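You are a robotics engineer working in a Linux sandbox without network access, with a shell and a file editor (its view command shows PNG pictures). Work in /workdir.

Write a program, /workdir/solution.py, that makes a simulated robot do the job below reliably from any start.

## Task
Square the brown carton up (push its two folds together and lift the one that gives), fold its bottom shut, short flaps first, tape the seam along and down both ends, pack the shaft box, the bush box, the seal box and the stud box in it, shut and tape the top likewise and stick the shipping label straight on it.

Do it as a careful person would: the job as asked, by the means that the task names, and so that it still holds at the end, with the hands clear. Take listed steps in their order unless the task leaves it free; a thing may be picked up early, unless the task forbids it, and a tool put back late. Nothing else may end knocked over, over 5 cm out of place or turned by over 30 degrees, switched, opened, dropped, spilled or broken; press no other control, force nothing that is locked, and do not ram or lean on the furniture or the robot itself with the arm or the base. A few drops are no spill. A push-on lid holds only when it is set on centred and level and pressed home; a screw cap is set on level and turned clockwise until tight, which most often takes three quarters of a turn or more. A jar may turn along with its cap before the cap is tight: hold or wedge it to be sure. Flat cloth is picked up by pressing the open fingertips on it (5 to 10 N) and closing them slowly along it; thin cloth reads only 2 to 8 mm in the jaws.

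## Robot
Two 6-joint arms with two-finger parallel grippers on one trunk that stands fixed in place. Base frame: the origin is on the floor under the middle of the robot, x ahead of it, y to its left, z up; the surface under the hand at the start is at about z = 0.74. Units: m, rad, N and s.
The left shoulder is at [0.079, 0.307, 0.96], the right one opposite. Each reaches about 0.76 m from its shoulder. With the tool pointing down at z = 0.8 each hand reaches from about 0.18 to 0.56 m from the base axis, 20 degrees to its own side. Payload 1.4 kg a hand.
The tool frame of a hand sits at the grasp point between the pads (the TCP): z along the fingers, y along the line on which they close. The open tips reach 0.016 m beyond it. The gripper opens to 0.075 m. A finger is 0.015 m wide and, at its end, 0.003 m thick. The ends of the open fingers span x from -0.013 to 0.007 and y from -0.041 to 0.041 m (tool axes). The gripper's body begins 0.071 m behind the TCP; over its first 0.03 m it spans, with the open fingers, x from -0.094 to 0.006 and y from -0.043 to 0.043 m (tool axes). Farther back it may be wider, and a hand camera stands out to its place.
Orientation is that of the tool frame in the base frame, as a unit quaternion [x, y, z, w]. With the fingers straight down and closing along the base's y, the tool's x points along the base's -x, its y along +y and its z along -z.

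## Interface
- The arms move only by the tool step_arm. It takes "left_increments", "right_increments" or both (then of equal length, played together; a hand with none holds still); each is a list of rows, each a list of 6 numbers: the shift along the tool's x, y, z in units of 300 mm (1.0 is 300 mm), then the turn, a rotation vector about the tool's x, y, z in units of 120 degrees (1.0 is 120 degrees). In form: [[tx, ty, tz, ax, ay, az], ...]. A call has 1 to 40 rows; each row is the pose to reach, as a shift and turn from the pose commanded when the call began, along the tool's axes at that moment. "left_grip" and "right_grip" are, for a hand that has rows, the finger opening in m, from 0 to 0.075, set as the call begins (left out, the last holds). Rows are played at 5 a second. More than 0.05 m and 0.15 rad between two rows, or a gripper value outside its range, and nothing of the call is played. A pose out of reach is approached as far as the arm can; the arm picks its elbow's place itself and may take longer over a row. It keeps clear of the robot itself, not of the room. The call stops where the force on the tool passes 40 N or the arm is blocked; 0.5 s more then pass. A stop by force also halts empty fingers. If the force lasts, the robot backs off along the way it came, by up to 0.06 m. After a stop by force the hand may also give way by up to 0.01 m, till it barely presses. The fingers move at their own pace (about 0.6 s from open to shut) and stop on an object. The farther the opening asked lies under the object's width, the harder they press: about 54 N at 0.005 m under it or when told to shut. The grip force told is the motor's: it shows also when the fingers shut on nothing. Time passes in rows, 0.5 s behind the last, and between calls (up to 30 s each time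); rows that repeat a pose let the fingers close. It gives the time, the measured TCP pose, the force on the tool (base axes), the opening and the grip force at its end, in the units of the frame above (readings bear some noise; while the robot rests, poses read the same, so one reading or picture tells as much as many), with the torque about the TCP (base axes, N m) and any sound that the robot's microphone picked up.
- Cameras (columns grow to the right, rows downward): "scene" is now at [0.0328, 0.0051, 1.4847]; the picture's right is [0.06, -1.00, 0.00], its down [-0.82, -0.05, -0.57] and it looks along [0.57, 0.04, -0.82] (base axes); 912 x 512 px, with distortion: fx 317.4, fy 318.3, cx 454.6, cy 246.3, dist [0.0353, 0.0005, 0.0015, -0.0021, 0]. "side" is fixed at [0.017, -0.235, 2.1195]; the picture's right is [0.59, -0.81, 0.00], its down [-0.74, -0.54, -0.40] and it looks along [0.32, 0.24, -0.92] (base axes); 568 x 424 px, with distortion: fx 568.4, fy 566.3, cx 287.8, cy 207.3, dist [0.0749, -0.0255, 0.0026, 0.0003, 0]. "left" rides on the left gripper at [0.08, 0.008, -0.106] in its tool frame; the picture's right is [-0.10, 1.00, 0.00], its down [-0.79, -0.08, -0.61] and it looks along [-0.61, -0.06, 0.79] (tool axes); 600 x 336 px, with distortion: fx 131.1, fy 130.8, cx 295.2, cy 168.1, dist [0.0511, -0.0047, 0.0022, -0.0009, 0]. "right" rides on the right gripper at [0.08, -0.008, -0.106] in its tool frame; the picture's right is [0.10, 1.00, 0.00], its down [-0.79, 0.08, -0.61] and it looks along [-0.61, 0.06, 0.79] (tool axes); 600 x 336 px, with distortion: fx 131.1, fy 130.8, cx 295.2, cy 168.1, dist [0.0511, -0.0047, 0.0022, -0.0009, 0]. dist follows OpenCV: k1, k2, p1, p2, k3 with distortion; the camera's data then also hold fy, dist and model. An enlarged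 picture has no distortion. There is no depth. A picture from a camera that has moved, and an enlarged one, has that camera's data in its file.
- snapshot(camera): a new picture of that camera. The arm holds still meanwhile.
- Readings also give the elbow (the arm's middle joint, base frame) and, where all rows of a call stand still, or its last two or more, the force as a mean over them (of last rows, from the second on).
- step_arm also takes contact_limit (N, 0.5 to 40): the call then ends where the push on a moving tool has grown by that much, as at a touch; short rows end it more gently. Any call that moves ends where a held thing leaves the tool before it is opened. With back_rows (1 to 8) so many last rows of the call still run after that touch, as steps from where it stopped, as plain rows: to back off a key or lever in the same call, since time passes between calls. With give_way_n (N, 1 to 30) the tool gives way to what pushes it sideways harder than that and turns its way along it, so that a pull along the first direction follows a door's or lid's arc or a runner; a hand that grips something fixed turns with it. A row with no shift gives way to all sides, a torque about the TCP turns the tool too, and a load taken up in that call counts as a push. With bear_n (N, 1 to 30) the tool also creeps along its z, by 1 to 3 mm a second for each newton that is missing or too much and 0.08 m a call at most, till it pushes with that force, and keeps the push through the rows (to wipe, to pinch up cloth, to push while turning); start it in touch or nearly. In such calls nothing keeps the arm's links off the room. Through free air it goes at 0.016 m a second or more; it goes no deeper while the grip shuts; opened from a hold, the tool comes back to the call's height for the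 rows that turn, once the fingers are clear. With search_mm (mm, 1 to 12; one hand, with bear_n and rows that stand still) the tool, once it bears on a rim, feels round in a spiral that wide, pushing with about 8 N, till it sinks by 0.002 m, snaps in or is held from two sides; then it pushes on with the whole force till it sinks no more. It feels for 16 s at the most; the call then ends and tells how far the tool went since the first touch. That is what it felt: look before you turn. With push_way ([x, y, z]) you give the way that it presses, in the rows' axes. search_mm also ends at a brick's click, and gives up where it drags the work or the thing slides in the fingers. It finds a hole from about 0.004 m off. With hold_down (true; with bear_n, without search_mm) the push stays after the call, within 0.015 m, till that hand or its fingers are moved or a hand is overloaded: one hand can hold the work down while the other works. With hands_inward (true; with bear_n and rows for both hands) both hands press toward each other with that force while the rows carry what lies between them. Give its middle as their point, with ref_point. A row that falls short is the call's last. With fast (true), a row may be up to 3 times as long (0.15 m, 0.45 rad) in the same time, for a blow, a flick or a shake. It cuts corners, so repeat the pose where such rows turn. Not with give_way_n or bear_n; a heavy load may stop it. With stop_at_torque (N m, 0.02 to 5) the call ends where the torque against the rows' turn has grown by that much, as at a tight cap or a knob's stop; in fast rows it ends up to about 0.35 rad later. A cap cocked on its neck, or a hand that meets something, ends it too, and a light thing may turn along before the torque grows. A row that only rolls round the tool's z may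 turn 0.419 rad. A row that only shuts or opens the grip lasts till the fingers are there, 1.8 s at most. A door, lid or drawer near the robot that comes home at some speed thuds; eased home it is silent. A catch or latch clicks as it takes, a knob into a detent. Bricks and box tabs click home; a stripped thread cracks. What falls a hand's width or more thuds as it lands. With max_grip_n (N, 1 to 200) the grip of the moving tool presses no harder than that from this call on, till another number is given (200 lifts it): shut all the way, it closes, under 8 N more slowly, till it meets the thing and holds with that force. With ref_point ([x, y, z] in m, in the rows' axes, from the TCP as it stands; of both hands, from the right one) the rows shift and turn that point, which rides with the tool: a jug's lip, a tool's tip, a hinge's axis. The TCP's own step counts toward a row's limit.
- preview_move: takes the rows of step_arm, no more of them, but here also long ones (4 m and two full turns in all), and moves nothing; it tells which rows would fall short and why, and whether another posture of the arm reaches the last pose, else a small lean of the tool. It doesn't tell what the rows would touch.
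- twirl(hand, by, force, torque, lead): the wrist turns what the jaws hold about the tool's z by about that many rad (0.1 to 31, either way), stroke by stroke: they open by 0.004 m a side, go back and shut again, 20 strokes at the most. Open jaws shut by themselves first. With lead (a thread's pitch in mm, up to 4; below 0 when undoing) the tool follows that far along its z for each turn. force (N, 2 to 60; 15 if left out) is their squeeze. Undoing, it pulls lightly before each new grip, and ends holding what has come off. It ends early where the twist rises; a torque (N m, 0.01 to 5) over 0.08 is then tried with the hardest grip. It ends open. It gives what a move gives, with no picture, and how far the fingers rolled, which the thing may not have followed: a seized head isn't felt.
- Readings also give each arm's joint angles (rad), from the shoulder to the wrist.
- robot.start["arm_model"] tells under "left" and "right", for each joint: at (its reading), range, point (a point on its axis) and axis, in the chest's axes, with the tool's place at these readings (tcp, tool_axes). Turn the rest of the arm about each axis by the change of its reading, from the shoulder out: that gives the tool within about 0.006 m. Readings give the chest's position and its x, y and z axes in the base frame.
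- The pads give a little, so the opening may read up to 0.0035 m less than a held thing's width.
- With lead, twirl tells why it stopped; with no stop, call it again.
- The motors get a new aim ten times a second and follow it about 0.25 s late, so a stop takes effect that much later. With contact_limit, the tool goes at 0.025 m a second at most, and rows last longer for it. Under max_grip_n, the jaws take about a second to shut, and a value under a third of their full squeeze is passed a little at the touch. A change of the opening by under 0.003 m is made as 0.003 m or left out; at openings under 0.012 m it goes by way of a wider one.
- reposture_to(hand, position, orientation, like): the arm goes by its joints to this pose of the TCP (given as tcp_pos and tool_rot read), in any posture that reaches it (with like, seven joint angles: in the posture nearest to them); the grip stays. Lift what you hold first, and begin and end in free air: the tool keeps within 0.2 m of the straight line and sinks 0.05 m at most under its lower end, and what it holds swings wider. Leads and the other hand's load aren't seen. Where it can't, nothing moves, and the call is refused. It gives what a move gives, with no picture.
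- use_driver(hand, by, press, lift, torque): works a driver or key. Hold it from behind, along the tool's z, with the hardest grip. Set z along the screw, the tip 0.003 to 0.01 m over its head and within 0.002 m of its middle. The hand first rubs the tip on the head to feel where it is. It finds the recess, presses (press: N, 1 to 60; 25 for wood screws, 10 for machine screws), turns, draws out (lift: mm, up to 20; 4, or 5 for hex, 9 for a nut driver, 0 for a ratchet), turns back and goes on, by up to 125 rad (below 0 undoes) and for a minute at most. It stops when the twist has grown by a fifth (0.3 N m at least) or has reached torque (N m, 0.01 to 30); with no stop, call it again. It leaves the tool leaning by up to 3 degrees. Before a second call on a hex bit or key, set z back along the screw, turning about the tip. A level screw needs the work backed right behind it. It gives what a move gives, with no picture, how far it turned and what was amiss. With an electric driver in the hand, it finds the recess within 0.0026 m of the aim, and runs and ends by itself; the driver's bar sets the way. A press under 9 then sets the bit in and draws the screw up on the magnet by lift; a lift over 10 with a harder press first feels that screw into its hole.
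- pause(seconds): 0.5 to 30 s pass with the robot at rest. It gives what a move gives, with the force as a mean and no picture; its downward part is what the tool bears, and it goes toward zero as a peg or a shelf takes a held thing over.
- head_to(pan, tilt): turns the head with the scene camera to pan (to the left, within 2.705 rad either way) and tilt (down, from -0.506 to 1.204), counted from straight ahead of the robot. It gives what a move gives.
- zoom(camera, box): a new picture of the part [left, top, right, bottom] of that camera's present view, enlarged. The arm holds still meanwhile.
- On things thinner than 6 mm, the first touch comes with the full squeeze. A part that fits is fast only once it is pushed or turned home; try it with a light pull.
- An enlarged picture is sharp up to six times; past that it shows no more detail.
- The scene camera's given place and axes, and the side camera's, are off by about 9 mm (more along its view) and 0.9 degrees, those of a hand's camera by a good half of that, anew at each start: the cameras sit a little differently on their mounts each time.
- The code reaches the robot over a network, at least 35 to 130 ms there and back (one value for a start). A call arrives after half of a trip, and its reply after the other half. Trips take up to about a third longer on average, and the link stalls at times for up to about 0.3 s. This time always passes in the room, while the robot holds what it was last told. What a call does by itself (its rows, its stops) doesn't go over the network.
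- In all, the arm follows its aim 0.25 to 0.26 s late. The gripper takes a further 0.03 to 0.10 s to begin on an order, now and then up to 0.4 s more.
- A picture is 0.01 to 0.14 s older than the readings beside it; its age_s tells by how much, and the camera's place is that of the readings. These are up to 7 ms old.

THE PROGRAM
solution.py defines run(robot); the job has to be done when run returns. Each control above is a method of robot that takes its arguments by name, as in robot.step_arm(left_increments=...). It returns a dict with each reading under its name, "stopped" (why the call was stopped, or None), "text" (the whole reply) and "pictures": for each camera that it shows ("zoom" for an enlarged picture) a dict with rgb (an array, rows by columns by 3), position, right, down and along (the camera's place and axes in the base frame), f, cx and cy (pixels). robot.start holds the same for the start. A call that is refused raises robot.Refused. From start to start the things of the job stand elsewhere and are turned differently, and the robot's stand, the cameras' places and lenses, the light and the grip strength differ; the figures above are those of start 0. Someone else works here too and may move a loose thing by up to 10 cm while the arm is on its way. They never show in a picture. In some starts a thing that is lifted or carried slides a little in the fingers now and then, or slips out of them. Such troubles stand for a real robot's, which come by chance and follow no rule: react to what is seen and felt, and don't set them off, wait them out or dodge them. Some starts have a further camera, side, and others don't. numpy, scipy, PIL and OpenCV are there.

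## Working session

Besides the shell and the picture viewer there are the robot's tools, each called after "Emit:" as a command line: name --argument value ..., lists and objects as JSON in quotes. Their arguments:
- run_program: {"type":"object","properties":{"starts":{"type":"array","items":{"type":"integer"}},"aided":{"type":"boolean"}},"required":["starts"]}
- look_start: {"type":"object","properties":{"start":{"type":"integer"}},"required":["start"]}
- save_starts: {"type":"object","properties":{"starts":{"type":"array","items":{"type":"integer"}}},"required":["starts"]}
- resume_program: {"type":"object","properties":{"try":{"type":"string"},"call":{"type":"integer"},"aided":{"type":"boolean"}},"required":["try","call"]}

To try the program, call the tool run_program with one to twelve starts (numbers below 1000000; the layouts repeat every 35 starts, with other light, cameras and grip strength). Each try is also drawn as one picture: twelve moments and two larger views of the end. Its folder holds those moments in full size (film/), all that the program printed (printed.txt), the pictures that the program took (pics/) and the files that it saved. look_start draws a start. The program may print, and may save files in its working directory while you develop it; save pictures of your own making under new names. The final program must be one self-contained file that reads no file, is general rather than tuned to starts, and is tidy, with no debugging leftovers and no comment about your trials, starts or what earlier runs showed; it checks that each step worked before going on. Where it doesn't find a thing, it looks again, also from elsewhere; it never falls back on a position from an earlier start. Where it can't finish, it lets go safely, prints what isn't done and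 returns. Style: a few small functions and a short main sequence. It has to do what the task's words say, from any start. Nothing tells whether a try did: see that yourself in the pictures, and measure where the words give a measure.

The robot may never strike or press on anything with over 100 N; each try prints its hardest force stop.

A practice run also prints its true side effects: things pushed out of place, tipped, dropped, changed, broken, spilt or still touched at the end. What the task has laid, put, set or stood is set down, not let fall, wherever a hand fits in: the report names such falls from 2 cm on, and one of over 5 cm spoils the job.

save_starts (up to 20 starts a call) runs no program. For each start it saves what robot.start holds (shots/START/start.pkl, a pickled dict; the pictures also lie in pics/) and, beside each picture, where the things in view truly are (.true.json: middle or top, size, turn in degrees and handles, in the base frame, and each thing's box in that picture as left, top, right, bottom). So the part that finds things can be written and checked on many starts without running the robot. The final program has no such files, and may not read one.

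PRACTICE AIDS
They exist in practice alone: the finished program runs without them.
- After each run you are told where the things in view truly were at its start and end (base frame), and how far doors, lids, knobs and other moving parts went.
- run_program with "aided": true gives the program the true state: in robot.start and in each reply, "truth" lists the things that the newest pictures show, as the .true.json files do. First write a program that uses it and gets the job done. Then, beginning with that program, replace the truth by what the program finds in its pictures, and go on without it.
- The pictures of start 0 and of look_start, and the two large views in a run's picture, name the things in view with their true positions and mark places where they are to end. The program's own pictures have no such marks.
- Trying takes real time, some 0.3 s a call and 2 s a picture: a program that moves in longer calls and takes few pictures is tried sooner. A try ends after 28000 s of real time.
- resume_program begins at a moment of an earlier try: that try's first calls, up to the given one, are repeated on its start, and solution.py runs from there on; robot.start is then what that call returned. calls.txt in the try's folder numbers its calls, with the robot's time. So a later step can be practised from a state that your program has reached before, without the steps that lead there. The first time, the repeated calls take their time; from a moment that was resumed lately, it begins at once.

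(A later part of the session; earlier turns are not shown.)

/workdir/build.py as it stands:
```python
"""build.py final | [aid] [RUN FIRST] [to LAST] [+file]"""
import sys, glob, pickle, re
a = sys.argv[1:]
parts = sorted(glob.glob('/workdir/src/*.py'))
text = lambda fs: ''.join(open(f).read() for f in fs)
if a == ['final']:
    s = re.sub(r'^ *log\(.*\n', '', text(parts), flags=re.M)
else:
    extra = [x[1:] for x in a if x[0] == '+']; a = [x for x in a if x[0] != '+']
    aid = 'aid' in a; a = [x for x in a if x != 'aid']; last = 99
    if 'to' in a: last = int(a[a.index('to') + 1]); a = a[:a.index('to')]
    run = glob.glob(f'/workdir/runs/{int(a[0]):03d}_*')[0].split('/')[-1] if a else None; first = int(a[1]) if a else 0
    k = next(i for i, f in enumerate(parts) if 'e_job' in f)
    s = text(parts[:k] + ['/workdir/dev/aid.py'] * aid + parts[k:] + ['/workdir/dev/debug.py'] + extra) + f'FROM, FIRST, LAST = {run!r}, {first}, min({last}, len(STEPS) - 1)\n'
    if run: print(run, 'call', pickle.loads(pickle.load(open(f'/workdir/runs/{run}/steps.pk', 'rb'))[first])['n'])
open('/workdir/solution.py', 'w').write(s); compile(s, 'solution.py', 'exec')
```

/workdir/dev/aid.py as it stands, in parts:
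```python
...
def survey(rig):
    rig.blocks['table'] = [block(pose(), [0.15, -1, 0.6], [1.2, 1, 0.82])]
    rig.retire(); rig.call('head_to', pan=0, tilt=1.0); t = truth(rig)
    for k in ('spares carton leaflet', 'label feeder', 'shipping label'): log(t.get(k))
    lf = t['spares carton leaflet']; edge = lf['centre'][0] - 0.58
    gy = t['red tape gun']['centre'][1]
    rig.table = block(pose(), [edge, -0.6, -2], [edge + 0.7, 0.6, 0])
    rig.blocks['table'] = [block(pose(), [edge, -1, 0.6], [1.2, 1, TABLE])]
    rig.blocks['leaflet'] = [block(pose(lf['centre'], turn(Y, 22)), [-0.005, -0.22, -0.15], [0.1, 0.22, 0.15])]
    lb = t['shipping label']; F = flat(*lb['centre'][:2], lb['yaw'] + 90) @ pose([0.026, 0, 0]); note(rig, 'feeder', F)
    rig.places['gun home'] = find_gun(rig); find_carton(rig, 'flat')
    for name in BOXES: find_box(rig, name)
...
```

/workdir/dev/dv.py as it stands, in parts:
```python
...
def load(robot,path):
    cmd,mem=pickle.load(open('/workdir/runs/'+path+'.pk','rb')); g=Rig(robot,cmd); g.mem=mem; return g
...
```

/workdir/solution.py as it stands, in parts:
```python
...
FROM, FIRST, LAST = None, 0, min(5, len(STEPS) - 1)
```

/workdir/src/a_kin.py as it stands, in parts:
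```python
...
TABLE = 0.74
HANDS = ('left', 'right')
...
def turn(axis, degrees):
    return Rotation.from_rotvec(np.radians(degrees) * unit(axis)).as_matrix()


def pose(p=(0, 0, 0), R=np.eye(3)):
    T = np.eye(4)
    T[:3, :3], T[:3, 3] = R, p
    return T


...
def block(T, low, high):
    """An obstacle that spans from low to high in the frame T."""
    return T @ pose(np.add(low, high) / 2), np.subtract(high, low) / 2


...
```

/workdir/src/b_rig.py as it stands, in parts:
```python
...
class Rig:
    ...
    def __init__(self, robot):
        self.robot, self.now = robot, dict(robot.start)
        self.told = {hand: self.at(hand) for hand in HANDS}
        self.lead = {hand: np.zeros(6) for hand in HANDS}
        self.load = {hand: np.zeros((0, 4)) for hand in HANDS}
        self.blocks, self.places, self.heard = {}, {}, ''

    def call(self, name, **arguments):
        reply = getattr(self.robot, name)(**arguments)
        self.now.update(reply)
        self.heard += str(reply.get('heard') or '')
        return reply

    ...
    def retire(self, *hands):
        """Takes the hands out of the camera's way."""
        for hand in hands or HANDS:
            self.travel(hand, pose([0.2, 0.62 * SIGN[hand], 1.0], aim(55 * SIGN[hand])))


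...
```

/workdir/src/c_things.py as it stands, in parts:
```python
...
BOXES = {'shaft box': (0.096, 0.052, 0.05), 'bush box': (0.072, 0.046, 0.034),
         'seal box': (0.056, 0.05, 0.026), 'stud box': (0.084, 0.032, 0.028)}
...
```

View /workdir/v/a.png

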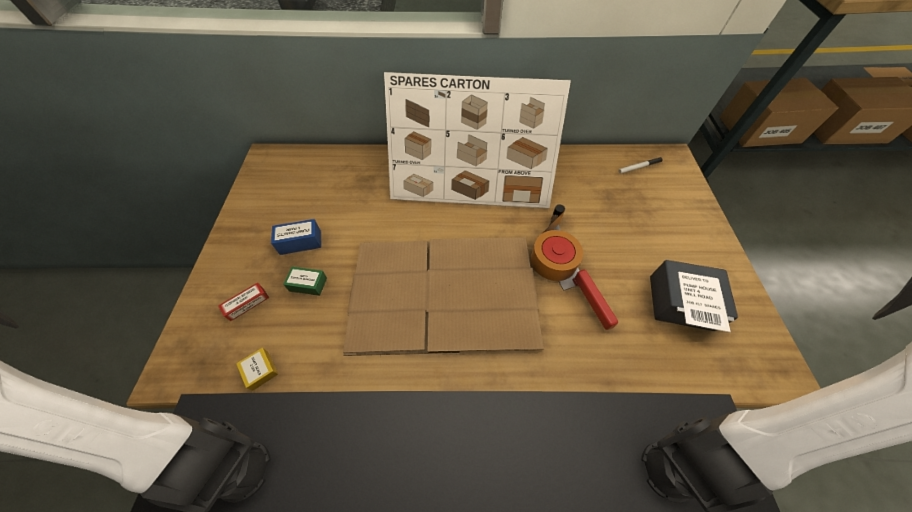

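```bash
cd /workdir; cat > src/d_see.py <<'E'


# ---------------------------------------------------------------- seeing

class View:
    """A picture with its camera."""

    def __init__(self, picture, error=np.eye(4)):
        self.rgb = np.asarray(picture['rgb'])
        self.eye = pose(picture['position'], np.column_stack([picture[k] for k in ('right', 'down', 'along')])) @ error
        self.focus = np.array([picture['f'], picture.get('fy', picture['f'])])
        self.middle = np.array([picture['cx'], picture['cy']])
        self.lens = np.array(picture.get('dist', np.zeros(5)), float)

    def pixels(self, points):
        d = (np.asarray(points, float) - self.eye[:3, 3]) @ self.eye[:3, :3]
        x, y = d[..., 0] / d[..., 2], d[..., 1] / d[..., 2]
        k1, k2, p1, p2, k3 = self.lens
        r = x * x + y * y
        s = 1 + r * (k1 + r * (k2 + r * k3))
        bent = np.stack([x * s + 2 * p1 * x * y + p2 * (r + 2 * x * x), y * s + p1 * (r + 2 * y * y) + 2 * p2 * x * y], -1)
        return self.middle + self.focus * bent

    def plan(self, z, step=0.002, corner=(0.1, -0.85), size=(0.95, 1.7)):
        """The picture laid on a level plane, and where each of its pixels lies."""
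        xs, ys = (np.arange(c, c + s, step) for c, s in zip(corner, size))
        points = np.stack([*np.meshgrid(xs, ys, indexing='ij'), np.full((len(xs), len(ys)), z)], -1)
        uv = self.pixels(points).astype(np.float32)
        return cv2.remap(self.rgb, uv[..., 0], uv[..., 1], cv2.INTER_LINEAR), points[..., :2]


def colours(rgb):
    """Hue in degrees, saturation and brightness."""
    return np.moveaxis(cv2.cvtColor(cv2.GaussianBlur(rgb, (0, 0), 0.8).astype(np.float32) / 255, cv2.COLOR_RGB2HSV), -1, 0)


def patches(mask, least=1):
    """The connected parts of a mask, the largest first."""
    labels, _ = ndimage.label(mask)
    sizes = np.bincount(labels.ravel())
    return [labels == i for i in np.argsort(-sizes) if i and sizes[i] >= least]


def find_table(rig, view):
    """The table's edges and the leaflet that stands on it."""
    rgb, places = view.plan(TABLE, 0.004)
    hue, saturation, value = colours(rgb)
    wood = ndimage.binary_opening((abs(hue - 40) < 22) & (saturation > 0.25), iterations=2)
    top = places[patches(wood)[0]]
    near = np.percentile(top[:, 0], 0.3) + 0.012
    right, left = np.percentile(top[top[:, 0] < near + 0.4, 1], [0.2, 99.8])
    rig.table = block(pose(), [near, right, -2], [near + 0.7, left, 0])
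    rig.blocks['table'] = [block(pose(), [near - 0.02, right, 0.6], [1.2, left, TABLE])]
    pale = (saturation < 0.5 * np.median(saturation[wood])) & (value > np.median(value[wood])) & (places[..., 0] > near + 0.35)
    sheet = places[patches(ndimage.binary_opening(ndimage.binary_closing(pale, iterations=2), iterations=2))[0]]
    foot = np.percentile(sheet[:, 0], 1)
    right, left = np.percentile(sheet[sheet[:, 0] < foot + 0.06, 1], [1, 99])
    rig.blocks['leaflet'] = [block(pose([foot - 0.005, 0, TABLE], turn(Y, 12)), [0, right - 0.01, 0], [0.12, left + 0.01, 0.29])]
    log('table', near, rig.table[0][1, 3] + rig.table[1][1] * np.array([-1, 1]), 'leaflet', foot, right, left)
E
cat > dev/lib.py <<'E'
import glob, json, pickle, sys
import numpy as np
from PIL import Image
for f in sorted(glob.glob('/workdir/src/*.py')):
    if 'e_job' in f and 'survey' not in globals(): survey=None
    exec(open(f).read())
np.set_printoptions(precision=3, suppress=True, linewidth=200)
log=print
def pic(f):
    c=json.load(open(f[:-4]+'.json')); c['rgb']=np.array(Image.open(f).convert('RGB')); return c
class Fake(Rig):
    def __init__(s):
        s.blocks={}; s.places={}; s.load={h:np.zeros((0,4)) for h in HANDS}; s.now={'left_opening':0.075,'right_opening':0.075}
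E
python3 - <<'E'
exec(open('/workdir/dev/lib.py').read())
for f in ('runs/061_start31/pics/060_scene.png','runs/062_start25/pics/005_scene.png'):
    find_table(Fake(),View(pic(f)))
E
python3 - <<'E'
import re
s=open('/workdir/dev/aid.py').read()
a=s.index("    for k in ('spares"); b=s.index("    lb = t['shipping label']")
s=s[:a]+"    find_table(rig, View(rig.now['pictures']['scene']))\n"+s[b:]
open('/workdir/dev/aid.py','w').write(s)
E
python3 build.py aid to 5
```

```text
table 0.23200000000000012 [-0.598  0.618] leaflet 0.7160000000000005 -0.0899999999999993 0.17400000000000093
table 0.17200000000000007 [-0.702  0.618] leaflet 0.6520000000000005 -0.26199999999999946 0.17400000000000093
```

Emit:
run_program --starts '[25]' --aided true

```text
start 25: the program ran to its end; ended at 8 s after 6 calls; force stops 0; side effects: none; picture: runs/063_start25/film.png
truly, at the start (base frame, m): brown carton middle [0.394, 0.114, 0.742], turned -89.0 degrees; shaft box middle [0.53, 0.38, 0.765], turned 103.0 degrees; brown carton inside top [0.35, 0.113, 0.828], turned -89.0 degrees; bush box middle [0.416, 0.335, 0.757], turned 81.0 degrees; seal box middle [0.228, 0.384, 0.753], turned -143.0 degrees; stud box middle [0.368, 0.455, 0.754], turned -50.0 degrees; shipping label middle [0.344, -0.486, 0.815], turned -102.0 degrees; brown carton back bottom flap middle [0.304, -0.058, 0.752], turned to 0.0 degrees (shut 90.0, open 0.0); brown carton back wall middle [0.398, -0.056, 0.752], turned to 178.0 degrees (shut 90.0, open 0.0); brown carton front bottom flap middle [0.3, 0.112, 0.742], turned to 0.0 degrees (shut 90.0, open 0.0); brown carton left bottom flap middle [0.303, 0.147, 0.749], turned to 0.0 degrees (shut 90.0, open 0.0); brown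 carton back top flap middle [0.492, -0.054, 0.752], turned to 0.0 degrees (shut 90.0, open 0.0); brown carton left wall middle [0.393, 0.149, 0.749], turned to 2.0 degrees (shut 90.0, open 0.0); brown carton front top flap middle [0.488, 0.116, 0.742], turned to 0.0 degrees (shut 90.0, open 0.0); red tape gun middle [0.444, -0.251, 0.769], turned 19.0 degrees; brown carton left top flap middle [0.483, 0.151, 0.749], turned to 0.0 degrees (shut 90.0, open 0.0)
truly, at the end (base frame, m): brown carton middle [0.394, 0.114, 0.742], turned -89.0 degrees; shaft box middle [0.53, 0.38, 0.765], turned 103.0 degrees; brown carton inside top [0.35, 0.113, 0.828], turned -89.0 degrees; bush box middle [0.416, 0.335, 0.757], turned 81.0 degrees; seal box middle [0.228, 0.384, 0.753], turned -143.0 degrees; stud box middle [0.368, 0.455, 0.754], turned -50.0 degrees; shipping label middle [0.344, -0.486, 0.815], turned -102.0 degrees; label feeder middle [0.369, -0.491, 0.777], turned -102.0 degrees
truly, parts that move: brown carton back bottom flap turns from 90 (shut) to 0 (open) degrees: 0 at the start, 0 to 0 on the way, 0 at the end; brown carton back wall turns from 90 (shut) to 0 (open) degrees: 178 at the start, 178 to 178 on the way, 178 at the end; brown carton front bottom flap turns from 90 (shut) to 0 (open) degrees: 0 at the start, 0 to 0 on the way, 0 at the end; brown carton left bottom flap turns from 90 (shut) to 0 (open) degrees: 0 at the start, 0 to 0 on the way, 0 at the end; brown carton back top flap turns from 90 (shut) to 0 (open) degrees: 0 at the start, 0 to 0 on the way, 0 at the end; brown carton left wall turns from 90 (shut) to 0 (open) degrees: 2 at the start, 2 to 2 on the way, 2 at the end; brown carton front top flap turns from 90 (shut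) to 0 (open) degrees: 0 at the start, 0 to 0 on the way, 0 at the end; brown carton left top flap turns from 90 (shut) to 0 (open) degrees: 0 at the start, 0 to 0 on the way, 0 at the end
```

```bash
cd /workdir; R=$(ls -d runs/* | tail -1); cat $R/o.txt | cut -c1-200
```

```text
== 0 looking over the table: call 0 t 0 cpu 0
table 0.17200000000000007 [-0.702  0.618] leaflet 0.6520000000000005 -0.26199999999999946 0.17400000000000093
Traceback (most recent call last):
  File "solution.py", line 1120, in run
    try: step(rig)
         ~~~~^^^^^
  File "solution.py", line 517, in survey
    rig.places['gun home'] = find_gun(rig); find_carton(rig, 'flat')
                             ~~~~~~~~^^^^^
  File "solution.py", line 521, in find_gun
    return note(rig, 'gun', true_pose(t['red tape gun'])) if 'red tape gun' in t else rig.places['gun']
                                                                                      ~~~~~~~~~~^^^^^^^
KeyError: 'gun'
```

```bash
cd /workdir
python3 - <<'E'
s=open('/workdir/src/d_see.py').read()
s=s.replace('''def colours(rgb):''','''def look(rig, point=None, radius=None):
    """A new head picture, enlarged round the point if one is given."""
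    if point is None:
        rig.wide = rig.call('snapshot', camera='scene')['pictures']['scene']
        return View(rig.wide, rig.mount)
    wide = View(rig.wide, rig.mount)
    height, width = wide.rgb.shape[:2]
    half = min(height / 2, wide.focus[1] * radius / np.linalg.norm(point - wide.eye[:3, 3])) * np.array([width / height, 1])
    middle = np.clip(wide.pixels(point), half, [width, height] - half)
    box = [int(round(v)) for v in (*(middle - half), *(middle + half))]
    return View(rig.call('zoom', camera='scene', box=box)['pictures']['zoom'], rig.mount)


def colours(rgb):''')
open('/workdir/src/d_see.py','w').write(s)
s=open('/workdir/src/b_rig.py').read()
s=s.replace("self.blocks, self.places, self.heard = {}, {}, ''","self.blocks, self.places, self.heard = {}, {}, ''\n        self.mount = np.eye(4)")
open('/workdir/src/b_rig.py','w').write(s)
E
cat > dev/x_data.py <<'E'
def record(rig):
    T = {x['name']: x for x in rig.now['truth']}; data = {}
    def keep(name):
        T.update({x['name']: x for x in rig.now.get('truth', [])}); data[name] = next(iter(rig.now['pictures'].values()))
    rig.blocks['table'] = [block(pose(), [0.15, -1, 0.6], [1.2, 1, 0.82])]
    rig.retire(); rig.call('head_to', pan=0, tilt=1.2); look(rig); keep('steep')
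    for k, p in enumerate(([0.16, 0.41], [0.16, -0.41], [-0.03, 0])): look(rig, np.r_[p, 0.89], 0.09); keep(f'plate{k}')
    rig.call('head_to', pan=0, tilt=1.05); look(rig); keep('wide')
    look(rig, np.array([0.45, -0.35, 0.78]), 0.22); keep('right'); look(rig, np.array([0.46, 0.06, 0.75]), 0.22); keep('flat')
    look(rig, np.array([0.48, 0.5, 0.76]), 0.22); keep('left')
    for k, r in (('red tape gun', 0.16), ('shipping label', 0.1), *((b, 0.08) for b in BOXES)):
        if k in T: look(rig, np.array(T[k]['centre']), r); keep(k)
    pickle.dump((T, data), open('data.pk', 'wb'))
STEPS = (('record', record),)
E
python3 build.py aid +dev/x_data.py
```

```text
(no output)
```

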